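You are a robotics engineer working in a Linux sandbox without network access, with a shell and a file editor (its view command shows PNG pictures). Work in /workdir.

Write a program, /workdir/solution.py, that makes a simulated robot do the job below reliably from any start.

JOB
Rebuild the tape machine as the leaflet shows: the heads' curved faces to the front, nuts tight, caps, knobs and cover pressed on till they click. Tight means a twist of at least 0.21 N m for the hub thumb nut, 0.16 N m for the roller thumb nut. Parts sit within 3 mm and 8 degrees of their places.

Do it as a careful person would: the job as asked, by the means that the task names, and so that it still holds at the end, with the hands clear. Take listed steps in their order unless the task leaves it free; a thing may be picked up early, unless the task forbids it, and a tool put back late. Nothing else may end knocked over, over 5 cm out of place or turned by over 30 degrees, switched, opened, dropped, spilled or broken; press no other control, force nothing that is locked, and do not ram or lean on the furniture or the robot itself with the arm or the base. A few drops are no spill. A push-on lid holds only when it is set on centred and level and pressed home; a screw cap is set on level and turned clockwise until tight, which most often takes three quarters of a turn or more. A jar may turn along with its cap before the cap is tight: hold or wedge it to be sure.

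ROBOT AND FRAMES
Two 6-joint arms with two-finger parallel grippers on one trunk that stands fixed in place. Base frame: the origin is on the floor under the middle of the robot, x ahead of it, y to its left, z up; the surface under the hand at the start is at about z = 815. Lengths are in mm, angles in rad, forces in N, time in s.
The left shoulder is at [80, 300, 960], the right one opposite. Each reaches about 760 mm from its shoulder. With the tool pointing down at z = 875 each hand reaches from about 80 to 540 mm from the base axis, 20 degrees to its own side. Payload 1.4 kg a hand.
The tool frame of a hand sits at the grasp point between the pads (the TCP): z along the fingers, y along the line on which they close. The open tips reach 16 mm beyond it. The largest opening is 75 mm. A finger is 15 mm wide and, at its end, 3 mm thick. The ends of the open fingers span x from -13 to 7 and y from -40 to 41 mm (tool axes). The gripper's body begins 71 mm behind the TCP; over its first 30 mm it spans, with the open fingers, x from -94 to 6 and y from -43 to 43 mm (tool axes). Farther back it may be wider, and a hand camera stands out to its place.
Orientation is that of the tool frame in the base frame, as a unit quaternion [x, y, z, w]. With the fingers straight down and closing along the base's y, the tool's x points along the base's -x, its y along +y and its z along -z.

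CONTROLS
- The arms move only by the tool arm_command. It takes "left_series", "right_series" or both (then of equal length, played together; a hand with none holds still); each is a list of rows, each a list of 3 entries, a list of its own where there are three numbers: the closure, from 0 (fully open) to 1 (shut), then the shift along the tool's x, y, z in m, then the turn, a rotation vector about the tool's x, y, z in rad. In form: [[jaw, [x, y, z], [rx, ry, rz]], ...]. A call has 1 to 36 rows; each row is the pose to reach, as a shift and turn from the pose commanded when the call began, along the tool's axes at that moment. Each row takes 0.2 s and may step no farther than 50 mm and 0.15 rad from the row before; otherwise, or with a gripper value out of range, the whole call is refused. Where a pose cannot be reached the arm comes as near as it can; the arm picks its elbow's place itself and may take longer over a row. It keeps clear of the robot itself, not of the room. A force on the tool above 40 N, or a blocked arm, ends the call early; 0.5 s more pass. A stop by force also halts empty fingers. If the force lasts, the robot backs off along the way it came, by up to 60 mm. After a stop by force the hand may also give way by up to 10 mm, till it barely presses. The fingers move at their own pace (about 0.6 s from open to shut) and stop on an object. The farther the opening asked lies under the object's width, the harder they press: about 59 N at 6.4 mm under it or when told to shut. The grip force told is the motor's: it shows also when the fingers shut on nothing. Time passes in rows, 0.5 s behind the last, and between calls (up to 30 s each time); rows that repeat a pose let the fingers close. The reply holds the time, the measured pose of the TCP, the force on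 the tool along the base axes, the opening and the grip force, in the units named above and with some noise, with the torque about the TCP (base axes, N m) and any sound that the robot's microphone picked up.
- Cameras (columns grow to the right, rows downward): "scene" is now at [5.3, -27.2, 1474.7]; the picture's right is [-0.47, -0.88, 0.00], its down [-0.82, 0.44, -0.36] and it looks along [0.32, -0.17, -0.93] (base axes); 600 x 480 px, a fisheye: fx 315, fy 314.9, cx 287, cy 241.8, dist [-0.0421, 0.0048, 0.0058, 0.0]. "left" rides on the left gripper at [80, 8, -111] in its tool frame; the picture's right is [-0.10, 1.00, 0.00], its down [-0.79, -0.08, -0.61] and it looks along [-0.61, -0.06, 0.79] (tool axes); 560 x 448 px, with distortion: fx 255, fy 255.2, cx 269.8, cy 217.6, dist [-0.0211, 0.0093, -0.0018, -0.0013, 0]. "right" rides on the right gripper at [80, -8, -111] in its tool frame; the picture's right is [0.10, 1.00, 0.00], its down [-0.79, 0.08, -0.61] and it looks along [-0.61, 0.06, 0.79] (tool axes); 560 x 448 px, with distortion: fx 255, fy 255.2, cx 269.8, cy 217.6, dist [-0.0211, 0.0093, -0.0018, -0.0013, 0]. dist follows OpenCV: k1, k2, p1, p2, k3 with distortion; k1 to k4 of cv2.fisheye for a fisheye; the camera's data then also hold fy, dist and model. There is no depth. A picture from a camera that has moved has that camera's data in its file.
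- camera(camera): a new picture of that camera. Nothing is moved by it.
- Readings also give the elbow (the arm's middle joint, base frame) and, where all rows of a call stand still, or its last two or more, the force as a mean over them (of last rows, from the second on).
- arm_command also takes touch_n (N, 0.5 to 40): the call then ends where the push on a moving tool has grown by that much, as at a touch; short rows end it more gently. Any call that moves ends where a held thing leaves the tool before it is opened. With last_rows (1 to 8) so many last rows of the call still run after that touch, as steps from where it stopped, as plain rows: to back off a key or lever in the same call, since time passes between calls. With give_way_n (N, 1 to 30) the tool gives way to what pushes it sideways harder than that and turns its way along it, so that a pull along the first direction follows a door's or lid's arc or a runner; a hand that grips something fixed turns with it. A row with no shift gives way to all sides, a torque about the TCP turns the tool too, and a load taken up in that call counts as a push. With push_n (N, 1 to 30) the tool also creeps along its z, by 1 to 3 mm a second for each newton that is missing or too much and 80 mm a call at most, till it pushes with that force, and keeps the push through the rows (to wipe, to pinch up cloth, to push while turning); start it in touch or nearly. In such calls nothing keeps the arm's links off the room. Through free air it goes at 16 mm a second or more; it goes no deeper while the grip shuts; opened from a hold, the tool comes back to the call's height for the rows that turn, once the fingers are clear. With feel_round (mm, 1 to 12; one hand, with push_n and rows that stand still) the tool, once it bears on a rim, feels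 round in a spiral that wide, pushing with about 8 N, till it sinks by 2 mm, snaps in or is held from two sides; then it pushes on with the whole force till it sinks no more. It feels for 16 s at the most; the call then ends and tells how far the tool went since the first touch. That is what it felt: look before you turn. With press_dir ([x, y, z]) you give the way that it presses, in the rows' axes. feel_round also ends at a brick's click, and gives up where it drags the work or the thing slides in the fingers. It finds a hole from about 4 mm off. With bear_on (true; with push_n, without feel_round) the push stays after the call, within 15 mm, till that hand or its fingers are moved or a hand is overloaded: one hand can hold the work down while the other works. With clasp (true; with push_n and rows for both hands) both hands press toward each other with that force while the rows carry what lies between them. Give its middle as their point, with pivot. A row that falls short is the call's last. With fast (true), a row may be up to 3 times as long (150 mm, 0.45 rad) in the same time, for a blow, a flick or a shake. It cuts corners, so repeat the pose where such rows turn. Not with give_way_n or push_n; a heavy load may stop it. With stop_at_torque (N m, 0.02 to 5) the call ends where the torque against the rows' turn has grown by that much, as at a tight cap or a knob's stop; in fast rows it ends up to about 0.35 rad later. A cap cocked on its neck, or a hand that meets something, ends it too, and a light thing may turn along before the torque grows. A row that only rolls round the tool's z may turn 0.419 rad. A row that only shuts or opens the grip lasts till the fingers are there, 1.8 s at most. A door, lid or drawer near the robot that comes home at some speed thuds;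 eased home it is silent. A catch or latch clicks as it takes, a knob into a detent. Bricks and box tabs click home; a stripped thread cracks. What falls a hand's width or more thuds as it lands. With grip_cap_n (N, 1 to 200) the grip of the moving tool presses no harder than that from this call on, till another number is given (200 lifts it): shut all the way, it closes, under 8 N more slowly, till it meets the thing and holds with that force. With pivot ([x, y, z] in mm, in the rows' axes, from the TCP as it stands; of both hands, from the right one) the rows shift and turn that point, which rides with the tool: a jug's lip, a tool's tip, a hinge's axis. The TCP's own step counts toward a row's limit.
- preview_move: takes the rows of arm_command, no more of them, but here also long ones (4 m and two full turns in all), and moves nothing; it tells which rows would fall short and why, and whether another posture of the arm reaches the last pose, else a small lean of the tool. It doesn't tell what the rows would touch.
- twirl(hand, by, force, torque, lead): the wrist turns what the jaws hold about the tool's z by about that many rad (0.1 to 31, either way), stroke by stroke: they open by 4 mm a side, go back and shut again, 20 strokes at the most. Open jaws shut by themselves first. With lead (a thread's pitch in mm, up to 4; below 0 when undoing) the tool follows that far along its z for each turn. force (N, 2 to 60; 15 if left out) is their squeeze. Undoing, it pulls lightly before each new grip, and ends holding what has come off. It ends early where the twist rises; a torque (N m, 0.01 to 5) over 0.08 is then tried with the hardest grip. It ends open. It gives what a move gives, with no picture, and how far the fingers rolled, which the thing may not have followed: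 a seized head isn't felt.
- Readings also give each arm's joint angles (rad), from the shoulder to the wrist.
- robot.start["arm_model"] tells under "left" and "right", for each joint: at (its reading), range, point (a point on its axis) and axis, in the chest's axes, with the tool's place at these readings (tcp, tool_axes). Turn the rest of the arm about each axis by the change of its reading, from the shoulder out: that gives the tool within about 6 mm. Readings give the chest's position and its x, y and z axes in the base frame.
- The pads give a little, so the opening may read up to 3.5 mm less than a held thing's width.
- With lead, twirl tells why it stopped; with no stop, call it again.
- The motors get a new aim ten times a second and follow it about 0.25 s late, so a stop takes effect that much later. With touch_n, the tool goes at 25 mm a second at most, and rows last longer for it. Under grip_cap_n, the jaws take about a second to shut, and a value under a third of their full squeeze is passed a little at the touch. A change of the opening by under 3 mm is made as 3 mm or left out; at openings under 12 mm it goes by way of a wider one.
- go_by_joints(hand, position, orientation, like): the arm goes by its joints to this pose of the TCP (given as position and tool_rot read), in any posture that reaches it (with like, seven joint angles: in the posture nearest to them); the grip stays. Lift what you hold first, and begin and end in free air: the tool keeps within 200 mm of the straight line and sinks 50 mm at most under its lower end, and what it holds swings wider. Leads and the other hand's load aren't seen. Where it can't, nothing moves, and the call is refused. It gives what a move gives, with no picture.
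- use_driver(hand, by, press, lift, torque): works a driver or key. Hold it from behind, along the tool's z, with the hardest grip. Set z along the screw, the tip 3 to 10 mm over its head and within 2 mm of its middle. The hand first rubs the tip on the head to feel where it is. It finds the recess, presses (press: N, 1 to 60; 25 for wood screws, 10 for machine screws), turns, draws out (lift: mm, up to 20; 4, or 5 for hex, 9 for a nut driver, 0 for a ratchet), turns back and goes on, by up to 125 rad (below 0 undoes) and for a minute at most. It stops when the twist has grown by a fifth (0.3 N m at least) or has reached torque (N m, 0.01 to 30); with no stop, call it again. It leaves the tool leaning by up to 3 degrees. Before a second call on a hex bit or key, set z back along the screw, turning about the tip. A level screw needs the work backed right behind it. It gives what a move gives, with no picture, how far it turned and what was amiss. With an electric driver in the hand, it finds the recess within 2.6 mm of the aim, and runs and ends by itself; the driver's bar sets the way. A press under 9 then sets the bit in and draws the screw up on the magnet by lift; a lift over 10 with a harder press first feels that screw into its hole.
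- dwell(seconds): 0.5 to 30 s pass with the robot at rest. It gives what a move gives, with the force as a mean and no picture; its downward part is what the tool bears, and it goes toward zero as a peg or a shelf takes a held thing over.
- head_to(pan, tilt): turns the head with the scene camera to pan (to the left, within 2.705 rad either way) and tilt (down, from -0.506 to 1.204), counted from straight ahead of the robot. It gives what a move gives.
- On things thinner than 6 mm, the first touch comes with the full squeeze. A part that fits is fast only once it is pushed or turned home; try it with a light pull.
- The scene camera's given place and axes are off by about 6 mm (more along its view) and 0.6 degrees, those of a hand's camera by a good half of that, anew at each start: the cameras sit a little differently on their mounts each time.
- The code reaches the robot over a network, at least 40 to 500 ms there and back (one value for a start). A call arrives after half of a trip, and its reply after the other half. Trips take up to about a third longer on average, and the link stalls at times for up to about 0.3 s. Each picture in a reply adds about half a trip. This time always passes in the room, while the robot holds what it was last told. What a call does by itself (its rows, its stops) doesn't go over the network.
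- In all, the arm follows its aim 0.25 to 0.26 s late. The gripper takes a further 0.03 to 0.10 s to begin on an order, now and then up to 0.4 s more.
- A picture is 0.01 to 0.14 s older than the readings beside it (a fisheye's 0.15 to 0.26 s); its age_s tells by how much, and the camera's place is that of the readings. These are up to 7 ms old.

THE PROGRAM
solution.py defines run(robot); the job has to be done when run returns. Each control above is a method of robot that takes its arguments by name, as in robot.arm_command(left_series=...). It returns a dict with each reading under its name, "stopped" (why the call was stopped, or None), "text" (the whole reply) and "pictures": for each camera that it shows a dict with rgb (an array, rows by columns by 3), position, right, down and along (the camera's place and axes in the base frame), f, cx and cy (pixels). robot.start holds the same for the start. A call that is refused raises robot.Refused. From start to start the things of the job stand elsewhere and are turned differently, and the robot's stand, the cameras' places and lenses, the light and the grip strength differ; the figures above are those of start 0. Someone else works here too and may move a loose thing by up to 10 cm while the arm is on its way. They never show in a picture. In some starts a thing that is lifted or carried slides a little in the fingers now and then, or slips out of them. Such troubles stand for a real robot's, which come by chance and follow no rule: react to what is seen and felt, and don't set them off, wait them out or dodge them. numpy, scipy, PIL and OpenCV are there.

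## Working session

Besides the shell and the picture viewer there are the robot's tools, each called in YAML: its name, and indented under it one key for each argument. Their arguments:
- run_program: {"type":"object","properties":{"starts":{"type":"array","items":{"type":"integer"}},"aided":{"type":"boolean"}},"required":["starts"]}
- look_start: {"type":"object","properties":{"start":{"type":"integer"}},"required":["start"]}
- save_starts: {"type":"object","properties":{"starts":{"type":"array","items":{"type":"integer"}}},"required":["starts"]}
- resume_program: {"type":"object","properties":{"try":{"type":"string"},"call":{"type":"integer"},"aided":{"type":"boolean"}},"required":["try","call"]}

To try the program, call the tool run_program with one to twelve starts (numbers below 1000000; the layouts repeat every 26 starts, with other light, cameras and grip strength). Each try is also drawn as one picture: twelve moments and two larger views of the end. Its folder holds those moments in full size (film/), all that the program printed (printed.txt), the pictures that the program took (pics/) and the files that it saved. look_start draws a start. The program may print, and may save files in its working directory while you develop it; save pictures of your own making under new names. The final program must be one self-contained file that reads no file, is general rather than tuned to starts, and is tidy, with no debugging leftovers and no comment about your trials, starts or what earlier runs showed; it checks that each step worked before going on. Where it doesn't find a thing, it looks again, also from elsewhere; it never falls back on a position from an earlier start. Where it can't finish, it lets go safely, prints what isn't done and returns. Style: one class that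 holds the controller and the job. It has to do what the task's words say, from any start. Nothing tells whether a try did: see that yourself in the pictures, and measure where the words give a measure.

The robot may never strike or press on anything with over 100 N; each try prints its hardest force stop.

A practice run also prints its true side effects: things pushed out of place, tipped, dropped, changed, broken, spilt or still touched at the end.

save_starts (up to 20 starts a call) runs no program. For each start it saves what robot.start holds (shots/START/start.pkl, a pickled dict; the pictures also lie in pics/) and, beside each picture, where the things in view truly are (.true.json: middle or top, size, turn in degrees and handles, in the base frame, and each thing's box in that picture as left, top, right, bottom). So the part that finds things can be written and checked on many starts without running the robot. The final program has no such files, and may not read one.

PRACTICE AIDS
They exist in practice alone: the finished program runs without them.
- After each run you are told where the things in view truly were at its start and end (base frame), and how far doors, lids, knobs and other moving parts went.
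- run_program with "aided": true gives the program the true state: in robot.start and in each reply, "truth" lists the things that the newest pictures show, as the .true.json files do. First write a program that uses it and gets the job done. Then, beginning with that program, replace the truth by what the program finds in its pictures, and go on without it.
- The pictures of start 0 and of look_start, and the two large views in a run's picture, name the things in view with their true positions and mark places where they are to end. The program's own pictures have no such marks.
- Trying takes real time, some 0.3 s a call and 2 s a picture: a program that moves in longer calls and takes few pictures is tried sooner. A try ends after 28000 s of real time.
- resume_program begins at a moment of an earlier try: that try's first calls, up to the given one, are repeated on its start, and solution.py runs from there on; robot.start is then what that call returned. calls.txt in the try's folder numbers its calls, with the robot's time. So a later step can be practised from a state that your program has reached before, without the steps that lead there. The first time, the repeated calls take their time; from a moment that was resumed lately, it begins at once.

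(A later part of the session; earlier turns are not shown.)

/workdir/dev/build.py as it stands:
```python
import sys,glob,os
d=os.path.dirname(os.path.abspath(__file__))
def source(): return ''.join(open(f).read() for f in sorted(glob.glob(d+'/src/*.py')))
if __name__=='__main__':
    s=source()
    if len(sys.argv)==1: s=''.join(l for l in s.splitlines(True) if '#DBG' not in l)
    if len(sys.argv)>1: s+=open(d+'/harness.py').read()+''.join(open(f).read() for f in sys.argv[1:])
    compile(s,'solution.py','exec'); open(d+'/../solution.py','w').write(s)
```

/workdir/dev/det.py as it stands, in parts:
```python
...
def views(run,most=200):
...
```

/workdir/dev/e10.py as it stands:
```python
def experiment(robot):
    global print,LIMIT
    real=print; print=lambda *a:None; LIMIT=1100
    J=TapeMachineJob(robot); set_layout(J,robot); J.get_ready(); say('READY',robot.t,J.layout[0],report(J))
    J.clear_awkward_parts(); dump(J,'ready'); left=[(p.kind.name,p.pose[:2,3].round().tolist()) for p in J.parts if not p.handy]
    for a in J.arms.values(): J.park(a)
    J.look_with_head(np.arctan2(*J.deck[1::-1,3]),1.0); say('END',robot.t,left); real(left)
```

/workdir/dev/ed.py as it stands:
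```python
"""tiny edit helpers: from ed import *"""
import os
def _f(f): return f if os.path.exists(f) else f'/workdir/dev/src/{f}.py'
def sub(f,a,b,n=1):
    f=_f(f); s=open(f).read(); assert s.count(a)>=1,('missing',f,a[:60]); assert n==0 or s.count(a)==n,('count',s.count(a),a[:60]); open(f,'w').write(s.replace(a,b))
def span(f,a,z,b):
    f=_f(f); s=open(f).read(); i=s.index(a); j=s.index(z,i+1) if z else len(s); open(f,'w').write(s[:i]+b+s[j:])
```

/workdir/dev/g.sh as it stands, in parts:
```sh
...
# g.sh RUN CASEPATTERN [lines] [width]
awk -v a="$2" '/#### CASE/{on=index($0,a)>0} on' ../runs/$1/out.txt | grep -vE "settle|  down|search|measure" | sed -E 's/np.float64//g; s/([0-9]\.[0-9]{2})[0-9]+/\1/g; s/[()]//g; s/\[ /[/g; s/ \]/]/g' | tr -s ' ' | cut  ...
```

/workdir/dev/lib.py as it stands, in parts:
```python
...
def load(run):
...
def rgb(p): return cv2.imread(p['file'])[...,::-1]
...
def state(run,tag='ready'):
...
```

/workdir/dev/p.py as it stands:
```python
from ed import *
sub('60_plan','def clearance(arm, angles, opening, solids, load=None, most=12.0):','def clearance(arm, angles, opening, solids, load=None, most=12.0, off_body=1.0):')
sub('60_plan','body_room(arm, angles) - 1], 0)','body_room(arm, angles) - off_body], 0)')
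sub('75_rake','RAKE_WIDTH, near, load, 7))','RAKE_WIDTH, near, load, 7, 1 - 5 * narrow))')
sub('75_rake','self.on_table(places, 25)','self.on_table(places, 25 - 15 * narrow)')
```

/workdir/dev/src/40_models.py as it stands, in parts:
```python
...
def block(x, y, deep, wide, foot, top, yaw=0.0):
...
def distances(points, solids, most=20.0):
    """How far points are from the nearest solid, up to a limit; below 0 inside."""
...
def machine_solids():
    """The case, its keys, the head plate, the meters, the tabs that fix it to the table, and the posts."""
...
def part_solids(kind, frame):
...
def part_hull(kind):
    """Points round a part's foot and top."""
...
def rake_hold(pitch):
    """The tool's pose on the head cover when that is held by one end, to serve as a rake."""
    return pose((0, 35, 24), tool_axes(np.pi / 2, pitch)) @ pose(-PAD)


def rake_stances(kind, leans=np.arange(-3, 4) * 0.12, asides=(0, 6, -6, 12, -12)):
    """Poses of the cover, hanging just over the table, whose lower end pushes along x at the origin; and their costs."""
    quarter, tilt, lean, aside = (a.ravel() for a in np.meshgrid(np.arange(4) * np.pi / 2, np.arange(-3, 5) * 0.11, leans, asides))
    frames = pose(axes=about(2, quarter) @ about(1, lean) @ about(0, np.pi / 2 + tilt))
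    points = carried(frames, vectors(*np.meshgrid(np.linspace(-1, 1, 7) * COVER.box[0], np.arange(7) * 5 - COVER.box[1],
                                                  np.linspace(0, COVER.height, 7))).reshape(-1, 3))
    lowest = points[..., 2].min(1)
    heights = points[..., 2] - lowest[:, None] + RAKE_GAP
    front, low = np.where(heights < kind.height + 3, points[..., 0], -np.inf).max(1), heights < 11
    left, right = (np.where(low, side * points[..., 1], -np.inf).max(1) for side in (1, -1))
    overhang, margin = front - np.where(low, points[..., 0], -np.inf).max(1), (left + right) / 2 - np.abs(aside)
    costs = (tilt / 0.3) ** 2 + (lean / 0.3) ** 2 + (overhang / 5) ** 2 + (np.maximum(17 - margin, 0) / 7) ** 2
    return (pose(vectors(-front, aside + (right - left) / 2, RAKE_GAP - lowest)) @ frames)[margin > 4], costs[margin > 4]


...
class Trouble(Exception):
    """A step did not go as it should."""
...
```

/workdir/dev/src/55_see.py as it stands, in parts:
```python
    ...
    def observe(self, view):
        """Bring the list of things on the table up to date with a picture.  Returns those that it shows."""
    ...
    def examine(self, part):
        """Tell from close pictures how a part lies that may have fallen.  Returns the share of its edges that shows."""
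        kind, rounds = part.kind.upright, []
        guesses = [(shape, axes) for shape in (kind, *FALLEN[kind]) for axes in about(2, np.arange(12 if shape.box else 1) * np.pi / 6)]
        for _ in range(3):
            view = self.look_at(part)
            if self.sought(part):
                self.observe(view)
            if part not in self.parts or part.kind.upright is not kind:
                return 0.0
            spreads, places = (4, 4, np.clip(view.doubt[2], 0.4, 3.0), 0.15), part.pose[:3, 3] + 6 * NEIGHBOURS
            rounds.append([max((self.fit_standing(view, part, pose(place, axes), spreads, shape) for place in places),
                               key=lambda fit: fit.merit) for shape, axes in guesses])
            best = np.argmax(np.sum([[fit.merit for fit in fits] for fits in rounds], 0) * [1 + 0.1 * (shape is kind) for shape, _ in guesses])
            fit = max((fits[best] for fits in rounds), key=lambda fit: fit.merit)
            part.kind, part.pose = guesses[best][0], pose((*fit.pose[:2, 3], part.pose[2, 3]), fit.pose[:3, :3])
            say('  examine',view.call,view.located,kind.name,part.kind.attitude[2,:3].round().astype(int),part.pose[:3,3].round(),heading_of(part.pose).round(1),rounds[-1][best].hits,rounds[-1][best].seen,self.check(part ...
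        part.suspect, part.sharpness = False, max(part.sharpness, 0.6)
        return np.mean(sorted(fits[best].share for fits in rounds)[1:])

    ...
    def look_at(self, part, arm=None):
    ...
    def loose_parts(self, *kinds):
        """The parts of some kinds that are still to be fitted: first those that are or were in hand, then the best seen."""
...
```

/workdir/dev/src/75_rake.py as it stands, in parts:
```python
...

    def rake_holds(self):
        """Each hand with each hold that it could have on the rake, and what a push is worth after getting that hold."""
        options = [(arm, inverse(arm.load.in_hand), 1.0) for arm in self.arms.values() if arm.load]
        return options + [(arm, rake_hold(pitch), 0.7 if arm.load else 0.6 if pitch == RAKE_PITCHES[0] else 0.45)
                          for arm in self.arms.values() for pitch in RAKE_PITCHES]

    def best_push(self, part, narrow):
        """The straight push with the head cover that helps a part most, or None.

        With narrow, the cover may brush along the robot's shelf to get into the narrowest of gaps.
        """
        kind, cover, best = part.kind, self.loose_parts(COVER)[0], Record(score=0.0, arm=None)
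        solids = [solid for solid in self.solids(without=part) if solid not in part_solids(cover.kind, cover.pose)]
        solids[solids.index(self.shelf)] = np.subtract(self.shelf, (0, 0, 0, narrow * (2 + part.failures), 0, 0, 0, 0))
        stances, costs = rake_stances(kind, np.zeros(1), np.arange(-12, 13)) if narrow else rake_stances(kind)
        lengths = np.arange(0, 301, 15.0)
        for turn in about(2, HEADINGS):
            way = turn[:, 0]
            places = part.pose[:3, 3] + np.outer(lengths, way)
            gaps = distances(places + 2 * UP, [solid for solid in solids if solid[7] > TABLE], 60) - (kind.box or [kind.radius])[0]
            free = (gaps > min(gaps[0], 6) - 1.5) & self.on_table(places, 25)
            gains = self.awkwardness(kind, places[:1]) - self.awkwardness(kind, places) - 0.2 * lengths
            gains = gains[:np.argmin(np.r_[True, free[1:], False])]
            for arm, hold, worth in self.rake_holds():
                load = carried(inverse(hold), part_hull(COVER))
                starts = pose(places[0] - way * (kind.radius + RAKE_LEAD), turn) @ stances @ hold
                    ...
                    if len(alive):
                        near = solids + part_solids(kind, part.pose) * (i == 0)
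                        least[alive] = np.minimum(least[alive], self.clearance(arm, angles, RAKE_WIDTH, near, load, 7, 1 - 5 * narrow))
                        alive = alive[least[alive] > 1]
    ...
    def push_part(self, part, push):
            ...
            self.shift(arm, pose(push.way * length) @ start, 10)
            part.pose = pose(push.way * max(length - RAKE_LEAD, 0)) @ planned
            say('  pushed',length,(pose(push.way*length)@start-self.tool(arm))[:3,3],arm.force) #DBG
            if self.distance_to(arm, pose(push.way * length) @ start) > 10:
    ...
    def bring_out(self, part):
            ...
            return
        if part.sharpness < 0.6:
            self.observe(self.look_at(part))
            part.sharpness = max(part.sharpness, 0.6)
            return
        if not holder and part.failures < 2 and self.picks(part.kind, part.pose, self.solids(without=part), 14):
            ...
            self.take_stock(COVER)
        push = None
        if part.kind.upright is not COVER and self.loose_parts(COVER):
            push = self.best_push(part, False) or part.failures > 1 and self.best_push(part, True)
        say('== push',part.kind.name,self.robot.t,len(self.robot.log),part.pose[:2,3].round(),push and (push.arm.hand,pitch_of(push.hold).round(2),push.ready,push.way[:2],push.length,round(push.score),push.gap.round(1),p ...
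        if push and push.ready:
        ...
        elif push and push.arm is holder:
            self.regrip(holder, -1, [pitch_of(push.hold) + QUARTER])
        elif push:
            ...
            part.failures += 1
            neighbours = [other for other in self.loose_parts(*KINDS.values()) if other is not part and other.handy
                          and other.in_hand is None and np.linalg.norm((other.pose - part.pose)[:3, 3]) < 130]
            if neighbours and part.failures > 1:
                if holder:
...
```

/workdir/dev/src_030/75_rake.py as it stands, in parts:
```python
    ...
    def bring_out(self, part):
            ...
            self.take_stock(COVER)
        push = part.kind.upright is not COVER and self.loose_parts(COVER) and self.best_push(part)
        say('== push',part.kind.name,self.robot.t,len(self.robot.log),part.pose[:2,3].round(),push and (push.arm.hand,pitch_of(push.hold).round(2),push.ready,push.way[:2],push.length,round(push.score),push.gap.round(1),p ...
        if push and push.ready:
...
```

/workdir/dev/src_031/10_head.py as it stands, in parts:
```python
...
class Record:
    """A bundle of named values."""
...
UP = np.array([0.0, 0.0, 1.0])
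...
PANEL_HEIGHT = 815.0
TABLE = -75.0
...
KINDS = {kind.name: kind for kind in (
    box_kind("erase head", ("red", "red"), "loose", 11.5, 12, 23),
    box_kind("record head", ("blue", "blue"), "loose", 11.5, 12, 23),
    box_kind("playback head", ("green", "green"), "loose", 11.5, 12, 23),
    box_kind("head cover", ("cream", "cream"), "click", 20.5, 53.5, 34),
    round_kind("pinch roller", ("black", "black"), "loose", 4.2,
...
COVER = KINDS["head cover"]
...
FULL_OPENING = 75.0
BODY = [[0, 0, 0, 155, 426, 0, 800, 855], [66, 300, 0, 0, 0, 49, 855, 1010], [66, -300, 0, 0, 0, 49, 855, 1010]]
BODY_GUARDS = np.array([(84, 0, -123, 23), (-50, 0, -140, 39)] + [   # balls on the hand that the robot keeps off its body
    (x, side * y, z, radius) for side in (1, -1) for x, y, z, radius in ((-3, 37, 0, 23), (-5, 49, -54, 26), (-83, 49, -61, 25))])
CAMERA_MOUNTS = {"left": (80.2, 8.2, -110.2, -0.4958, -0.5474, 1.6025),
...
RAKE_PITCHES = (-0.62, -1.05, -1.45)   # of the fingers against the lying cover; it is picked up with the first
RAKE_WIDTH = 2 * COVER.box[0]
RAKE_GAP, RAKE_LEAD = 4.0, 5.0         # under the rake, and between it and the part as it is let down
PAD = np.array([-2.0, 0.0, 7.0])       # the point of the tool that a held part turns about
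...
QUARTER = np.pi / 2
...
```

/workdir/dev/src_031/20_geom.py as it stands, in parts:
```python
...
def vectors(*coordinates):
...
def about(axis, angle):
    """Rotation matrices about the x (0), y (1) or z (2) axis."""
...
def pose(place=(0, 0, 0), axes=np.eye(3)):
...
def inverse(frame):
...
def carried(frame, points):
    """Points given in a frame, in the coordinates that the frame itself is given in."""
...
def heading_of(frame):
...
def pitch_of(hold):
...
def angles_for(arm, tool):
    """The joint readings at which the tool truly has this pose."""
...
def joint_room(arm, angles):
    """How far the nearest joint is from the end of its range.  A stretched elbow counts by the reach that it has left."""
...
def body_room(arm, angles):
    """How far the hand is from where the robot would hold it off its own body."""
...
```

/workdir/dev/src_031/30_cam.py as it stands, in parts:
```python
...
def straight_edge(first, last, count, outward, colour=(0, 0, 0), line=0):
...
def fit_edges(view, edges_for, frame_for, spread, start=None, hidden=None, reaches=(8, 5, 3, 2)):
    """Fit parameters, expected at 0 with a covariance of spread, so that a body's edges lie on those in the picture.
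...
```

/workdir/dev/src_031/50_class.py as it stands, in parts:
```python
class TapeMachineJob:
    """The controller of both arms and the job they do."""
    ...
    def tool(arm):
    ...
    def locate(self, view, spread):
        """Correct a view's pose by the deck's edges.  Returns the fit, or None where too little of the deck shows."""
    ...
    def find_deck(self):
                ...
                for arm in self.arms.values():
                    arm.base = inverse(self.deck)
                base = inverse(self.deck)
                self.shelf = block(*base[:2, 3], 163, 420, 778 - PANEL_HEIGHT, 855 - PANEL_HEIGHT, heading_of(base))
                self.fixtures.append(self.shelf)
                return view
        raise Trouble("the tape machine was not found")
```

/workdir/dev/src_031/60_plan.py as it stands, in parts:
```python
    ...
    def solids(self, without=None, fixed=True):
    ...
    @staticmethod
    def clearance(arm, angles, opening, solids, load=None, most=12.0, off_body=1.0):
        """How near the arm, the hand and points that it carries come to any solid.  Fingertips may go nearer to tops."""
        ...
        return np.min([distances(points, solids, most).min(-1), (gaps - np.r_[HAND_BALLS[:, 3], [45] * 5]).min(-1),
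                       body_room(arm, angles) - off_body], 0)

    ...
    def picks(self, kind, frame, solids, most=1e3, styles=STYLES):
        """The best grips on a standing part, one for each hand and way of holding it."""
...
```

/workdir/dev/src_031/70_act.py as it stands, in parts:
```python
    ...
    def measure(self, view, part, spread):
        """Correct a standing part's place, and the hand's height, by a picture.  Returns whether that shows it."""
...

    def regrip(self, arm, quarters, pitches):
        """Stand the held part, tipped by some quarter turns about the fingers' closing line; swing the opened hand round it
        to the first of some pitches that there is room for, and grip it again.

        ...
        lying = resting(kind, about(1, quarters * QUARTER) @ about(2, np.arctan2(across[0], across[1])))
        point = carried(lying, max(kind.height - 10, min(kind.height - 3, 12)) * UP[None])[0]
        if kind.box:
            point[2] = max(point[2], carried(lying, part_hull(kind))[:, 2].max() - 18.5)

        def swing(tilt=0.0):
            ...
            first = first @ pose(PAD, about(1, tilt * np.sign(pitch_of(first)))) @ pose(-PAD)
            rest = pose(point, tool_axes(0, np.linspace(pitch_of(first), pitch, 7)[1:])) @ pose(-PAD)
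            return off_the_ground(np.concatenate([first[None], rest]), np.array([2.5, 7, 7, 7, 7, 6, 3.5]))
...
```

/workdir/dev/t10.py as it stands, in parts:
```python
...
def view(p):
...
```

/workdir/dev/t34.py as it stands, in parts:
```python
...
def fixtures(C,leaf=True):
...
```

```bash
cd /workdir/dev; sed -n 270p src/40_models.py; cat > /tmp/ed3.py <<'EOF'
from ed import *
sub('10_head','((-3, 37, 0, 23), (-5, 49, -54, 26), (-83, 49, -61, 25))','((-3, 37, 0, 23), (-10, 25, -20, 31), (-5, 49, -54, 26), (-83, 49, -61, 25))')
sub('40_models','pose((0, 35, 24), tool_axes','pose((0, 35 if pitch == RAKE_PITCHES[0] else 42.5, 24), tool_axes')
sub('70_act','part_hull(kind))[:, 2].max() - 18.5)','part_hull(kind))[:, 2].max() - 11 - (kind is not COVER))')
sub('40_models','''@ frames)[margin > 4], costs[margin > 4]''','''@ frames)[margin > least], costs[margin > least]''')
sub('40_models','asides=(0, 6, -6, 12, -12)):','asides=(0, 6, -6, 12, -12), least=4):')
sub('75_rake','rake_stances(kind, np.zeros(1), np.arange(-12, 13))','rake_stances(kind, np.zeros(1), np.arange(-19, 20), -2.5)')
sub('75_rake','load, 7, 1 - 5 * narrow)','load, 7)')
sub('60_plan',', most=12.0, off_body=1.0):',', most=12.0):')
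sub('60_plan','body_room(arm, angles) - off_body]','body_room(arm, angles) - 1]')
sub('75_rake','''            part.pose = pose(push.way * max(length - RAKE_LEAD, 0)) @ planned
''','''            part.pose = pose(push.way * max((self.tool(arm) - start)[:3, 3] @ push.way - RAKE_LEAD, 0)) @ planned
''')
sub('75_rake','''            self.observe(self.look_at(part))
            part.sharpness = max(part.sharpness, 0.6)
''','''            view = self.look_at(part)
            if part in self.observe(view) and view.located:
                self.measure(view, part, 4.0)
            part.sharpness = max(part.sharpness, 0.6)
''')
EOF
PYTHONPATH=. python3 /tmp/ed3.py; cat > t94.py <<'EOF'
from lib import *
import time,sys
for s in sys.argv[1:]:
    J=state(f'032_start{s}')
    p=[p for p in J.parts if p.kind.name=='capstan sleeve'][0]; p.pose=pose((-156,142,TABLE)); print(s,round(J.shelf[0]+163,1))
    J.parts=[q for q in J.parts if q is p or q.kind is COVER or np.linalg.norm((q.pose-p.pose)[:3,3])>130 and not (q.pose[0,3]<-130 and abs(q.pose[1,3])<200)]
    for f in (2,4,6):
        p.failures=f; t=time.time(); b=J.best_push(p,True)
        print('  ',f,b and (b.arm.hand,pitch_of(b.hold).round(2),b.way,b.length,round(b.score),b.gap.round(1),b.frame[:3,3].round(1),b.frame[:3,1].round(2),(b.frame@b.hold)[:3,0].round(2),body_room(b.arm,angles_for(b.arm,b.frame@b.hold)).round(1)),round(time.time()-t))
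        if b: break
    for y in (230,250,280):
        k=J.picks(p.kind,pose((-156,y,TABLE)),J.solids(without=p)); print('   pick',y,k and round(k[0].cost,1),end='')
    print()
EOF
(OMP_NUM_THREADS=1 python3 t94.py 2 28 54 > /tmp/a & OMP_NUM_THREADS=1 python3 t94.py 80 106 132 >/tmp/b; wait; cat /tmp/a /tmp/b | sed 's/np.float64//g;s/array//g')
```

```text
def rake_stances(kind, leans=np.arange(-3, 4) * 0.12, asides=(0, 6, -6, 12, -12)):
2 -160.8
   2 None 3
   4 None 3
   6 ('left', (-1.45), ([0., 1., 0.]), (75.0), 11, (1.3), ([-161.3,  108.5,  -14.1]), ([ 0.11, -0.  ,  0.99]), ([ 0.97, -0.  , -0.23]), (4.6)) 3
   pick 230 17.2   pick 250 8.5   pick 280 8.2
28 -163.7
   2 None 4
   4 ('left', (-1.45), ([0., 1., 0.]), (75.0), 12, (1.3), ([-161.3,  108.5,  -14.1]), ([ 0.11, -0.  ,  0.99]), ([ 0.97, -0.  , -0.23]), (4.3)) 4
   pick 230 15.4   pick 250 7.1   pick 280 6.6
54 -156.7
   2 None 3
   4 None 4
   6 None 4
   pick 230 11.7   pick 250 9.2   pick 280 7.1
80 -156.1
   2 None 8
   4 None 7
   6 None 8
   pick 230 12.5   pick 250 7.9   pick 280 9.8
106 -168.2
   2 ('left', (-1.45), ([0., 1., 0.]), (75.0), 13, (2.3), ([-162.3,  108.5,  -14.1]), ([ 0.11, -0.  ,  0.99]), ([ 0.97, -0.  , -0.23]), (4.0)) 3
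   pick 230 6.7   pick 250 4.1   pick 280 4.0
132 -154.5
   2 None 3
   4 None 3
   6 None 4
   pick 230 14.3   pick 250 12.0   pick 280 10.1
```

```bash
cd /workdir/dev; grep -c "least" src/40_models.py; grep -A48 "^def fit_edges" src/30_cam.py; grep -B1 -A8 "^def line_edges\|^def segment\|^def straight" src/*.py | cut -d- -f2- | head -30; grep "^def " src/40_models.py
```

```text
2
def fit_edges(view, edges_for, frame_for, spread, start=None, hidden=None, reaches=(8, 5, 3, 2)):
    """Fit parameters, expected at 0 with a covariance of spread, so that a body's edges lie on those in the picture.

    frame_for gives the body's pose for parameters; edges_for gives its edges for the camera's place in its frame.
    """
    prior = np.linalg.inv(spread)
    values = np.zeros(len(prior)) if start is None else np.array(start, float)
    nudges = np.sqrt(np.diag(spread)) * 1e-3
    fit = Record(values=values, spread=spread, hits=0, seen=0, share=0.0, information=0 * prior)
    for reach in reaches:
        frame = frame_for(values)
        edges = edges_for((inverse(frame) @ view.pose)[:3, 3])
        edges = edges[in_sight(view, carried(frame, edges[:, :3]), hidden)]
        if len(edges) < 8:
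            return fit
        spots, normals = edges_in_picture(view, edges, frame)
        offsets, strengths = seek_edges(view, edges, spots, normals, reach)
        found = spots + offsets[:, None] * normals
        for _ in range(4):
            trials = values + np.vstack([0 * nudges, np.diag(nudges)])
            misses = ((found - project(view, carried(frame_for(trials), edges[:, :3]))) * normals).sum(-1)
            slopes = (misses[0] - misses[1:]) / nudges[:, None]
            weights = (strengths > 0.1) / (1 + (misses[0] / max(0.6, reach / 2 - 0.5)) ** 2) ** 2 / 0.6 ** 2
            information = (slopes * weights) @ slopes.T
            values = values + np.linalg.solve(information + prior, slopes @ (weights * misses[0]) - prior @ values)
    hits = int(((np.abs(misses[0]) < 1) & (strengths > 0.1)).sum())
    return Record(values=values, spread=np.linalg.inv(information + prior), hits=hits, seen=len(edges),
                  share=hits / len(edges), information=information)


def search_edges(view, edges, frame_for, spread):
    """A first guess for fit_edges when the body may be far from where it is expected."""
    edges = edges[(edges[:, 12] == 0) & in_sight(view, carried(frame_for(np.zeros(len(spread))), edges[:, :3]), 0 * view.hidden)]
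    best = np.zeros((1, len(spread)))
    if len(edges) < 8:
        return best[0]
    edges = edges[::1 + len(edges) // 200]
    normals = edges_in_picture(view, edges, frame_for(best[0]))[1]
    random = np.random.default_rng(0)
    for blur, scale, count, kept in ((4, 1.1, 4000, 30), (3, 0.4, 2500, 15), (2, 0.2, 1500, 5), (1.3, 0.08, 800, 1)):
        image = cv2.GaussianBlur(view.image, (0, 0), blur)
        gain = (view.hidden == 0)[..., None] * blur * 0.3 / (image.mean(2, keepdims=True) + 15)
        trials = best[random.integers(len(best), size=count)]
        trials = trials + scale * random.normal(size=trials.shape) @ np.linalg.cholesky(spread).T
        spots = project(view, carried(frame_for(trials), edges[:, :3]))
        right, down = ((sample((cv2.Sobel(image, -1, *order) * gain).astype(np.float32), spots) * edges[:, 9:12]).sum(2)
                       for order in ((1, 0), (0, 1)))
        match = right * normals[:, 0] + down * normals[:, 1] - 1.5 * np.abs(right * normals[:, 1] - down * normals[:, 0])
        best = trials[np.argsort(-np.clip(match, 0, 0.6).sum(1))[:kept]]

src/30_cam.py:def straight_edge(first, last, count, outward, colour=(0, 0, 0), line=0):
    first, last = np.array(first, float), np.array(last, float)
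    return edge_samples(first + np.outer((np.arange(count) + 0.5) / count, last - first), unit(last - first),
                        outward, colour, line)


def deck_edges(eye):
    """The edges of the deck that are seen from a place, sampled the more closely the nearer they are."""
    red, blue, grey, cool = (1, 0, 0), (0, 0, 1), np.array([0.3, 0.5, 0.2]), (-1, 0, 1)
def block(x, y, deep, wide, foot, top, yaw=0.0):
def cylinder(x, y, radius, foot, top):
def distances(points, solids, most=20.0):
def corner_distance(first, second):
def first_hits(origins, directions, solids, margin=0.0):
def unblocked(points, eye, solids, margin=0.5, slack=3.0):
def machine_solids():
def part_solids(kind, frame):
def part_hull(kind):
def turned_hull(kind, axes):
def resting(kind, axes):
def fallen_kinds(kind):
def swollen(frame, kind, share):
def new_part(kind, frame, suspect=False):
def apart(first, second):
def head_front(across):
def prism_edges(corners, creases, height, eye, step):
def part_edges(kind, eye):
def turned_edges(profile, eye):
def finger_edges(opening):
def gripper_bodies(opening):
def finger_points():
def grip_width(kind, heading=0.0):
def holds(kind, heading, pitch, style):
def off_the_ground(tools, gaps):
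def rake_hold(pitch):
def rake_stances(kind, leans=np.arange(-3, 4) * 0.12, asides=(0, 6, -6, 12, -12), least=4):
def entry_height(seat):
def top_level(touches):
```

```bash
cd /workdir/dev; cat > t101.py <<'EOF'
from lib import *
import sys,re
LAY={}; src=open('aid.py').read(); ns={}; 
import ast
for node in ast.parse(src).body:
    if isinstance(node,ast.Assign) and getattr(node.targets[0],'id','')=='LAYOUTS': LAY=eval(ast.unparse(node.value))
for run in sorted(glob.glob('../runs/03[12]_*')):
    run=run.split('/')[-1]; n=int(run.split('start')[1])%26; true=163-(LAY[n][0][0]-1)
    L=load(run); W=pickle.load(open(f'../runs/{run}/views.pkl','rb')); out=[]
    for i in sorted(W)[:4]:
        v=Record(**W[i]); p,=L[i][2]['pictures'].values(); v.image=rgb(p).astype(np.float32); v.hidden=np.zeros(v.image.shape[:2],np.uint8)
        if v.deck is None: continue
        deck=v.deck; J=TapeMachineJob.__new__(TapeMachineJob); J.parts=[]; J.fixtures=[]; v.pose=inverse(deck)@v.told
        if not J.locate(v,np.diag([8]*3+[.015]*3)**2): continue
        edges=straight_edge((163,-260,855),(163,260,855),120,(1,0,0))
        f=fit_edges(v,lambda eye:edges,lambda t:inverse(deck)@pose(vectors(t[...,0],0,0),about(2,t[...,1])),np.diag([8,.015])**2,reaches=(8,5,3,2))
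        e=(inverse(deck)@np.array([163,deck[1,3],855,1]))[0]
        out.append(f'{e+f.values[0]-f.values[1]*deck[1,3]-true:.1f}({f.share:.1f},{f.values[1]-heading_of(deck):.3f})')
    print(run,'prior',round(e-true,1),*out)
EOF
OMP_NUM_THREADS=1 python3 t101.py
```

```text
031_start102 prior 3.4 1.3(1.0,-0.003) 1.4(1.0,-0.004) 1.0(1.0,-0.003)
031_start103 prior 10.2 0.8(1.0,0.000) 1.2(1.0,-0.001) 1.0(1.0,-0.001)
031_start54 prior 3.3 14.1(0.5,0.035) 0.9(1.0,-0.002) 0.9(1.0,-0.002)
031_start79 prior 8.8 1.4(1.0,-0.003) 1.6(1.0,-0.003) 1.8(1.0,-0.004)
031_start80 prior 4.0 14.2(0.6,0.036) 0.6(1.0,-0.002) 0.6(1.0,-0.001)
031_start81 prior 14.2 2.3(1.0,0.000) 2.6(1.0,-0.000) 2.7(1.0,0.002)
031_start83 prior 5.6 2.4(1.0,0.000) 2.9(0.9,-0.002) 2.4(0.9,0.001)
031_start87 prior 6.6 1.8(1.0,-0.000) 2.0(1.0,0.001) 1.6(1.0,-0.001)
031_start88 prior 6.3 0.8(0.9,0.001) 1.1(1.0,-0.000) 1.0(1.0,-0.000)
031_start89 prior -0.5 2.0(0.9,-0.000) 2.3(0.9,-0.001) 2.0(0.9,-0.001)
031_start90 prior -0.6 1.8(1.0,-0.001) 1.6(1.0,-0.003) 1.4(1.0,-0.002)
031_start99 prior -1.9 1.8(1.0,-0.003) 1.8(1.0,-0.004) 1.4(1.0,-0.003)
032_start106 prior -8.4 1.1(1.0,-0.000) 1.1(1.0,-0.002) 1.0(1.0,-0.002)
032_start132 prior 5.5 14.3(0.6,0.035) 16.1(0.6,0.040) 15.4(0.5,0.039)
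032_start2 prior 0.1 1.2(1.0,-0.000) 0.9(1.0,-0.002) 1.0(1.0,-0.002)
032_start28 prior -1.4 1.0(1.0,-0.000) 0.7(1.0,-0.002) 0.8(1.0,-0.002)
032_start54 prior 3.8 14.6(0.5,0.036) 1.0(1.0,-0.003) 0.8(1.0,-0.002)
032_start80 prior 4.2 14.1(0.5,0.036) 0.7(1.0,-0.002) 11.7(0.4,0.030)
```

```bash
cd /workdir/dev; cat > /tmp/ed4.py <<'EOF'
from ed import *
sub('50_class','''                base = inverse(self.deck)
                self.shelf = block(*base[:2, 3], 163, 420, 778 - PANEL_HEIGHT, 855 - PANEL_HEIGHT, heading_of(base))
                self.fixtures.append(self.shelf)
                return view
        raise Trouble("the tape machine was not found")
''','''                self.shelf = self.find_shelf(view)
                self.fixtures.append(self.shelf)
                return
        raise Trouble("the tape machine was not found")

    def find_shelf(self, view):
        """The robot's shelf as a solid, placed by its front edge in a picture."""
        def base_for(values):
            return inverse(self.deck) @ pose(vectors(values[..., 0], 0, 0), about(2, values[..., 1]))

        front, wide, foot, top = SHELF
        edges = straight_edge((front, -260, top), (front, 260, top), 120, (1, 0, 0))
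        fit = max((fit_edges(view, lambda eye: edges, base_for, np.diag([8, 0.015]) ** 2, (x, 0), reaches=(3, 3, 2))
                   for x in (0, -6, 6, -12, 12)), key=lambda fit: fit.hits)
        base = base_for(fit.values * (fit.share > 0.8))
        return block(*base[:2, 3], front, wide, foot - PANEL_HEIGHT, top - PANEL_HEIGHT, heading_of(base))
''')
sub('10_head','''BODY = [[''','''SHELF = (163, 420, 778, 855)   # under the shoulders: its front, half width, foot and top in the base frame
BODY = [[''')
EOF
PYTHONPATH=. python3 /tmp/ed4.py; cat > t102.py <<'EOF'
from lib import *
import ast
for node in ast.parse(open('aid.py').read()).body:
    if isinstance(node,ast.Assign) and getattr(node.targets[0],'id','')=='LAYOUTS': LAY=eval(ast.unparse(node.value))
def shelf_of(run):
    L=load(run); W=pickle.load(open(f'../runs/{run}/views.pkl','rb')); ks=sorted(W)
    v=Record(**W[ks[0]]); p,=L[ks[0]][2]['pictures'].values(); v.image=rgb(p).astype(np.float32); v.hidden=np.zeros(v.image.shape[:2],np.uint8)
    J=TapeMachineJob.__new__(TapeMachineJob); J.parts=[]; J.fixtures=[]; J.deck=W[ks[1]]['deck']; v.pose=inverse(J.deck)@v.told
    J.locate(v,np.diag([8]*3+[.015]*3)**2); return J.find_shelf(v)
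if __name__=='__main__':
  for run in sorted(glob.glob('../runs/03[12]_*')):
    run=run.split('/')[-1]; n=int(run.split('start')[1])%26; true=163-(LAY[n][0][0]-1); s=shelf_of(run)
    print(run[9:],round(s[0]+163/np.cos(s[2])+s[1]*np.tan(s[2])-true,1),round(s[2],3),end=' | ')
EOF
OMP_NUM_THREADS=1 python3 t102.py; sed -i 's/^    p=\[p for p in J.parts if p.kind.name==.capstan sleeve.\]\[0\];/    from t102 import shelf_of; J.fixtures[J.fixtures.index(J.shelf)]=J.shelf=shelf_of(f"032_start{s}")\n&/' t94.py; (OMP_NUM_THREADS=1 python3 t94.py 2 28 54 > /tmp/a & OMP_NUM_THREADS=1 python3 t94.py 80 106 132 >/tmp/b; wait; cat /tmp/a /tmp/b | sed 's/np.float64//g;s/array//g')
```

```text
102 1.4 -0.002 | 103 0.8 -0.001 | 54 0.8 -0.003 | 79 1.9 -0.005 | 80 0.6 -0.003 | 81 2.2 -0.001 | 83 2.8 -0.002 | 87 2.3 -0.001 | 88 0.6 -0.002 | 89 2.0 -0.001 | 90 1.6 -0.001 | 99 2.2 -0.005 | 106 1.5 -0.001 | 132 0.8 -0.004 | 2 1.1 -0.001 | 28 1.0 -0.002 | 54 1.4 -0.0 | 80 1.5 -0.001 | 2 -159.8
   2 None 3
   4 None 3
   6 None 3
   pick 230 17.2   pick 250 8.5   pick 280 8.2
28 -159.8
   2 None 3
   4 None 3
   6 None 4
   pick 230 16.3   pick 250 8.4   pick 280 7.2
54 -159.6
   2 None 3
   4 None 3
   6 None 3
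   pick 230 8.6   pick 250 6.3   pick 280 4.6
80 -159.4
   2 None 7
   4 None 7
   6 None 7
   pick 230 7.9   pick 250 4.6   pick 280 4.4
106 -159.4
   2 None 3
   4 None 3
   6 None 3
   pick 230 7.9   pick 250 5.2   pick 280 4.4
132 -159.7
   2 None 3
   4 None 3
   6 None 3
   pick 230 7.9   pick 250 4.7   pick 280 4.5
```

```bash
cd /workdir/dev; cat > t103.py <<'EOF'
from lib import *
from t102 import shelf_of
print([np.round(s,1).tolist() for s in machine_solids()[:4]])
for s in (2,54):
  J=state(f'032_start{s}'); J.fixtures[J.fixtures.index(J.shelf)]=J.shelf=shelf_of(f"032_start{s}")
  hold=rake_hold(-1.45); load=carried(inverse(hold),part_hull(COVER))
  for x in (-159,-161,-163):
    F=pose((x,108,-75+4+53.5),np.array([[0,0,1],[1,0,0],[0,1,0.]]))
    for h,arm in J.arms.items():
        T=F@hold; a=angles_for(arm,T[None]); 
        print(s,x,h,T[:3,3].round(),'joint',joint_room(arm,a).round(2),'body',body_room(arm,a).round(1),'deck',J.clearance(arm,a,RAKE_WIDTH,[q for q in J.fixtures if q is not J.shelf],load,7).round(1),'shelf',J.clearance(arm,a,RAKE_WIDTH,[J.shelf],load,7).round(1),'fingers',J.clearance(arm,a,RAKE_WIDTH,[J.shelf],None,7).round(1))
EOF
OMP_NUM_THREADS=1 python3 t103.py; grep -A12 "^def part_hull" src/40_models.py
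```

```text
[[0.0, 0.0, 0.0, 125.0, 200.0, 0.0, -75.0, 1.0], [-126.0, -93.0, 0.0, 5.0, 63.0, 0.0, -36.0, -24.0], [-40.0, 0.0, 0.0, 17.0, 50.0, 0.0, 0.0, 4.0], [60.0, 0.0, 0.0, 17.5, 57.5, 0.0, 0.0, 4.0]]
2 -159 left [-132.  108.   32.] joint [0.21] body [-0.5] deck [-1.5] shelf [-1.5] fingers [-1.5]
2 -159 right [-132.  108.   32.] joint [0.19] body [-4.4] deck [-5.4] shelf [-5.4] fingers [-5.4]
2 -161 left [-134.  108.   32.] joint [0.22] body [-2.2] deck [-3.2] shelf [-3.2] fingers [-3.2]
2 -161 right [-134.  108.   32.] joint [0.19] body [-5.8] deck [-6.8] shelf [-6.8] fingers [-6.8]
2 -163 left [-136.  108.   32.] joint [0.22] body [-3.8] deck [-4.8] shelf [-4.8] fingers [-4.8]
2 -163 right [-136.  108.   32.] joint [0.2] body [-7.2] deck [-8.2] shelf [-8.2] fingers [-8.2]
54 -159 left [-132.  108.   32.] joint [0.22] body [-1.2] deck [-2.2] shelf [-2.2] fingers [-2.2]
54 -159 right [-132.  108.   32.] joint [0.18] body [-4.5] deck [-5.5] shelf [-5.5] fingers [-5.5]
54 -161 left [-134.  108.   32.] joint [0.23] body [-2.8] deck [-3.8] shelf [-3.8] fingers [-3.8]
54 -161 right [-134.  108.   32.] joint [0.19] body [-6.1] deck [-7.1] shelf [-7.1] fingers [-7.1]
54 -163 left [-136.  108.   32.] joint [0.23] body [-4.4] deck [-5.4] shelf [-5.4] fingers [-5.4]
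54 -163 right [-136.  108.   32.] joint [0.19] body [-7.7] deck [-8.7] shelf [-8.7] fingers [-8.7]
def part_hull(kind):
    """Points round a part's foot and top."""
    if kind.box:
        steps = np.linspace(-1, 1, 11)
        rim = np.vstack([vectors(*pair, 0) for s in (1, -1) for pair in ((steps, s), (s, steps))]) * (*kind.box, 0)
    else:
        rim = circle(20) * kind.radius
    return np.vstack([rim, rim + kind.height * UP])


# ------------------------------------------------------------------------------------------------------------- parts

def turned_hull(kind, axes):
```

```bash
cd /workdir/dev; cat > t103.py <<'EOF'
from lib import *
from t102 import shelf_of
for s in (2,54,106):
  J=state(f'032_start{s}'); J.fixtures[J.fixtures.index(J.shelf)]=J.shelf=shelf_of(f"032_start{s}")
  for pitch in (-1.05,-1.15,-1.25,-1.35):
    hold=rake_hold(pitch); load=carried(inverse(hold),part_hull(COVER)); o=[]
    for h,arm in J.arms.items():
      for y in (108,200):
        F=pose((-160.5,y,-75+4+53.5),np.array([[0,0,1],[1,0,0],[0,1,0.]]))
        T=F@hold; a=angles_for(arm,T[None]); 
        o.append(f'{h[0]}{y} j{joint_room(arm,a)[0]:.2f} b{body_room(arm,a)[0]:.1f} c{J.clearance(arm,a,RAKE_WIDTH,J.fixtures,None,7)[0]:.1f}')
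    print(s,pitch,' | '.join(o))
EOF
OMP_NUM_THREADS=1 python3 t103.py
```

```text
2 -1.05 l108 j-0.03 b8.1 c7.0 | l200 j-0.19 b7.8 c6.8 | r108 j-0.08 b3.4 c2.4 | r200 j0.04 b2.5 c1.5
2 -1.15 l108 j0.04 b5.9 c4.9 | l200 j-0.12 b5.5 c4.5 | r108 j-0.01 b1.3 c0.3 | r200 j0.11 b0.9 c-0.1
2 -1.25 l108 j0.10 b3.4 c2.4 | l200 j-0.04 b3.0 c2.0 | r108 j0.06 b-0.8 c-1.8 | r200 j0.16 b-1.0 c-2.0
2 -1.35 l108 j0.16 b0.9 c-0.1 | l200 j0.03 b0.4 c-0.6 | r108 j0.13 b-3.1 c-4.1 | r200 j0.22 b-3.1 c-4.1
54 -1.05 l108 j-0.03 b7.0 c6.0 | l200 j-0.19 b7.0 c6.0 | r108 j-0.08 b4.2 c3.2 | r200 j0.04 b3.7 c2.7
54 -1.15 l108 j0.04 b4.8 c3.8 | l200 j-0.11 b4.8 c3.8 | r108 j-0.01 b2.0 c1.0 | r200 j0.10 b1.4 c0.4
54 -1.25 l108 j0.11 b2.6 c1.6 | l200 j-0.04 b2.5 c1.5 | r108 j0.06 b-0.4 c-1.4 | r200 j0.16 b-0.9 c-1.9
54 -1.35 l108 j0.17 b0.1 c-0.9 | l200 j0.04 b0.1 c-0.9 | r108 j0.12 b-3.0 c-4.0 | r200 j0.21 b-3.5 c-4.5
106 -1.05 l108 j-0.03 b7.5 c6.5 | l200 j-0.19 b8.0 c7.0 | r108 j-0.09 b4.8 c3.8 | r200 j0.04 b4.2 c3.2
106 -1.15 l108 j0.04 b5.8 c4.8 | l200 j-0.12 b5.8 c4.8 | r108 j-0.01 b2.7 c1.7 | r200 j0.10 b2.4 c1.4
106 -1.25 l108 j0.10 b3.6 c2.6 | l200 j-0.04 b3.5 c2.5 | r108 j0.06 b0.6 c-0.4 | r200 j0.16 b0.4 c-0.6
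106 -1.35 l108 j0.16 b1.2 c0.2 | l200 j0.04 b1.1 c0.1 | r108 j0.12 b-1.7 c-2.7 | r200 j0.21 b-1.6 c-2.6
```

```bash
cd /workdir/dev; cat > /tmp/ed5.py <<'EOF'
from ed import *
sub('40_models','def rake_hold(pitch):','def rake_hold(pitch, point=(0, 35, 24)):')
sub('40_models','pose((0, 35 if pitch == RAKE_PITCHES[0] else 42.5, 24), tool_axes','pose(point, tool_axes')
sub('70_act','def regrip(self, arm, quarters, pitches):','def regrip(self, arm, quarters, pitches, point=None):')
sub('70_act','''to the first of some pitches that there is room for, and grip it again.''','''to the first of some pitches that there is room for, and grip it again: near its top, or at a given point of it.''')
sub('70_act','''        point = carried(lying, max(kind.height - 10, min(kind.height - 3, 12)) * UP[None])[0]
''','''        point = carried(lying, np.reshape(point or max(kind.height - 10, min(kind.height - 3, 12)) * UP, (1, 3)))[0]
''')
sub('70_act','part_hull(kind))[:, 2].max() - 11 - (kind is not COVER))','part_hull(kind))[:, 2].max() - 18.5)')
span('75_rake','    def rake_holds(self):','        lengths = np.arange(0, 301','''    def rake_holds(self, narrow):
        """Each hand with each hold that it could have on the rake, and what a push is worth after getting that hold."""
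        options = [(arm, inverse(arm.load.in_hand), 1.0) for arm in self.arms.values() if arm.load]
        holds_ = [rake_hold(pitch) for pitch in RAKE_PITCHES] + [rake_hold(-1.25, (0, 44, 27))] * narrow
        return options + [(arm, hold, 0.7 if arm.load else 0.6 if hold is holds_[0] else 0.45) for arm in self.arms.values() for hold in holds_]

    def best_push(self, part):
        """The straight push with the head cover that helps a part most, or None.

        Close by the robot's shelf there is little room: the cover is held by its corner, and may brush along the shelf.
        """
        kind, cover, best = part.kind, self.loose_parts(COVER)[0], Record(score=0.0, arm=None)
        solids = [solid for solid in self.solids(without=part) if solid not in part_solids(cover.kind, cover.pose)]
        narrow = bool(distances(part.pose[None, :3, 3] * (1, 1, 0), [self.shelf])[0] < 15)
        solids[solids.index(self.shelf)] = np.subtract(self.shelf, (0, 0, 0, narrow * (4 + part.failures), 0, 0, 0, 0))
        stances, costs = rake_stances(kind)
        if narrow:
            stances, costs = map(np.concatenate, zip((stances, costs), rake_stances(kind, np.zeros(1), np.arange(-19, 20), -2.5)))
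''')
sub('75_rake','in self.rake_holds():','in self.rake_holds(narrow):')
sub('75_rake','''        push = None
        if part.kind.upright is not COVER and self.loose_parts(COVER):
            push = self.best_push(part, False) or part.failures > 1 and self.best_push(part, True)
''','''        push = part.kind.upright is not COVER and self.loose_parts(COVER) and self.best_push(part)
''')
sub('75_rake','[pitch_of(push.hold) + QUARTER])','[pitch_of(push.hold) + QUARTER], list(carried(push.hold, PAD[None])[0]))')
EOF
PYTHONPATH=. python3 /tmp/ed5.py; sed -i 's/best_push(p,True)/best_push(p)/; s/for f in (2,4,6)/for f in (0,2,4)/' t94.py; cat >> t94.py <<'EOF'
    for y in (190,210,230):
        p.pose=pose((-156,y,TABLE)); p.failures=0; b=J.best_push(p); print('   at',y,b and (b.arm.hand,pitch_of(b.hold).round(2),b.way.round(2),b.length,round(b.score),b.gap.round(1),b.frame[:3,3].round(1)))
EOF
(OMP_NUM_THREADS=1 python3 t94.py 2 28 > /tmp/a & OMP_NUM_THREADS=1 python3 t94.py 54 106 >/tmp/b; wait; cat /tmp/a /tmp/b | sed 's/np.float64//g;s/array//g')
```

```text
2 -159.8
   0 ('right', (-1.25), ([0., 1., 0.]), (135.0), 18, (1.0), ([-161. ,  112.7,  -15.4]), ([-0.  ,  0.12,  0.99]), ([ 0.95, -0.04, -0.31]), (2.4)) 8
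   pick 230 17.2   pick 250 8.5   pick 280 8.2
   at 190 ('right', (-1.25), ([0., 1., 0.]), (90.0), 11, (1.1), ([-161. ,  150.2,  -15.4]))
   at 210 ('right', (-1.25), ([0., 1., 0.]), (75.0), 8, (1.1), ([-161. ,  170.2,  -15.4]))
   at 230 ('right', (-1.25), ([0., 1., 0.]), (45.0), 5, (1.1), ([-161. ,  190.2,  -15.4]))
28 -159.8
   0 ('right', (-1.25), ([0., 1., 0.]), (135.0), 21, (2.0), ([-161. ,  108.5,  -17.5]), ([-0.,  0.,  1.]), ([ 0.95, -0.  , -0.32]), (3.4)) 8
   pick 230 16.3   pick 250 8.4   pick 280 7.2
   at 190 ('right', (-1.25), ([0., 1., 0.]), (90.0), 13, (2.0), ([-161. ,  156.5,  -17.5]))
   at 210 ('right', (-1.25), ([0., 1., 0.]), (75.0), 9, (2.0), ([-161. ,  176.5,  -17.5]))
   at 230 ('right', (-1.25), ([0., 1., 0.]), (45.0), 6, (2.0), ([-161. ,  196.5,  -17.5]))
54 -159.6
   0 ('right', (-1.25), ([0., 1., 0.]), (135.0), 18, (1.0), ([-160. ,  108.5,  -17.5]), ([-0.,  0.,  1.]), ([ 0.95, -0.  , -0.32]), (3.4)) 7
   pick 230 8.6   pick 250 6.3   pick 280 4.6
   at 190 ('right', (-1.25), ([0., 1., 0.]), (90.0), 11, (1.1), ([-161. ,  150.2,  -15.4]))
   at 210 ('right', (-1.25), ([0., 1., 0.]), (75.0), 8, (1.1), ([-161. ,  170.2,  -15.4]))
   at 230 ('right', (-1.25), ([0., 1., 0.]), (45.0), 5, (1.1), ([-161. ,  190.2,  -15.4]))
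106 -159.4
   0 ('right', (-1.25), ([0., 1., 0.]), (135.0), 21, (2.0), ([-161. ,  108.5,  -17.5]), ([-0.,  0.,  1.]), ([ 0.95, -0.  , -0.32]), (3.6)) 7
   pick 230 7.9   pick 250 5.2   pick 280 4.4
   at 190 ('right', (-1.25), ([0., 1., 0.]), (90.0), 12, (2.0), ([-161. ,  156.5,  -17.5]))
   at 210 ('right', (-1.25), ([0., 1., 0.]), (75.0), 9, (2.0), ([-161. ,  176.5,  -17.5]))
   at 230 ('right', (-1.25), ([0., 1., 0.]), (45.0), 6, (2.0), ([-161. ,  196.5,  -17.5]))
```

```bash
cd /workdir/dev; cat > /tmp/ed6.py <<'EOF'
from ed import *
span('75_rake','            neighbours = [other','            if neighbours and','''            neighbours = [other for other in self.loose_parts(*KINDS.values()) if other is not part and other.in_hand is None
                          and np.linalg.norm((other.pose - part.pose)[:3, 3]) < 130
                          and self.picks(other.kind, other.pose, self.solids(without=other), 14)]
''')
EOF
PYTHONPATH=. python3 /tmp/ed6.py && python3 build.py aid.py ec.py e10.py && echo built; cp -r src src_033
```

```text
built
```

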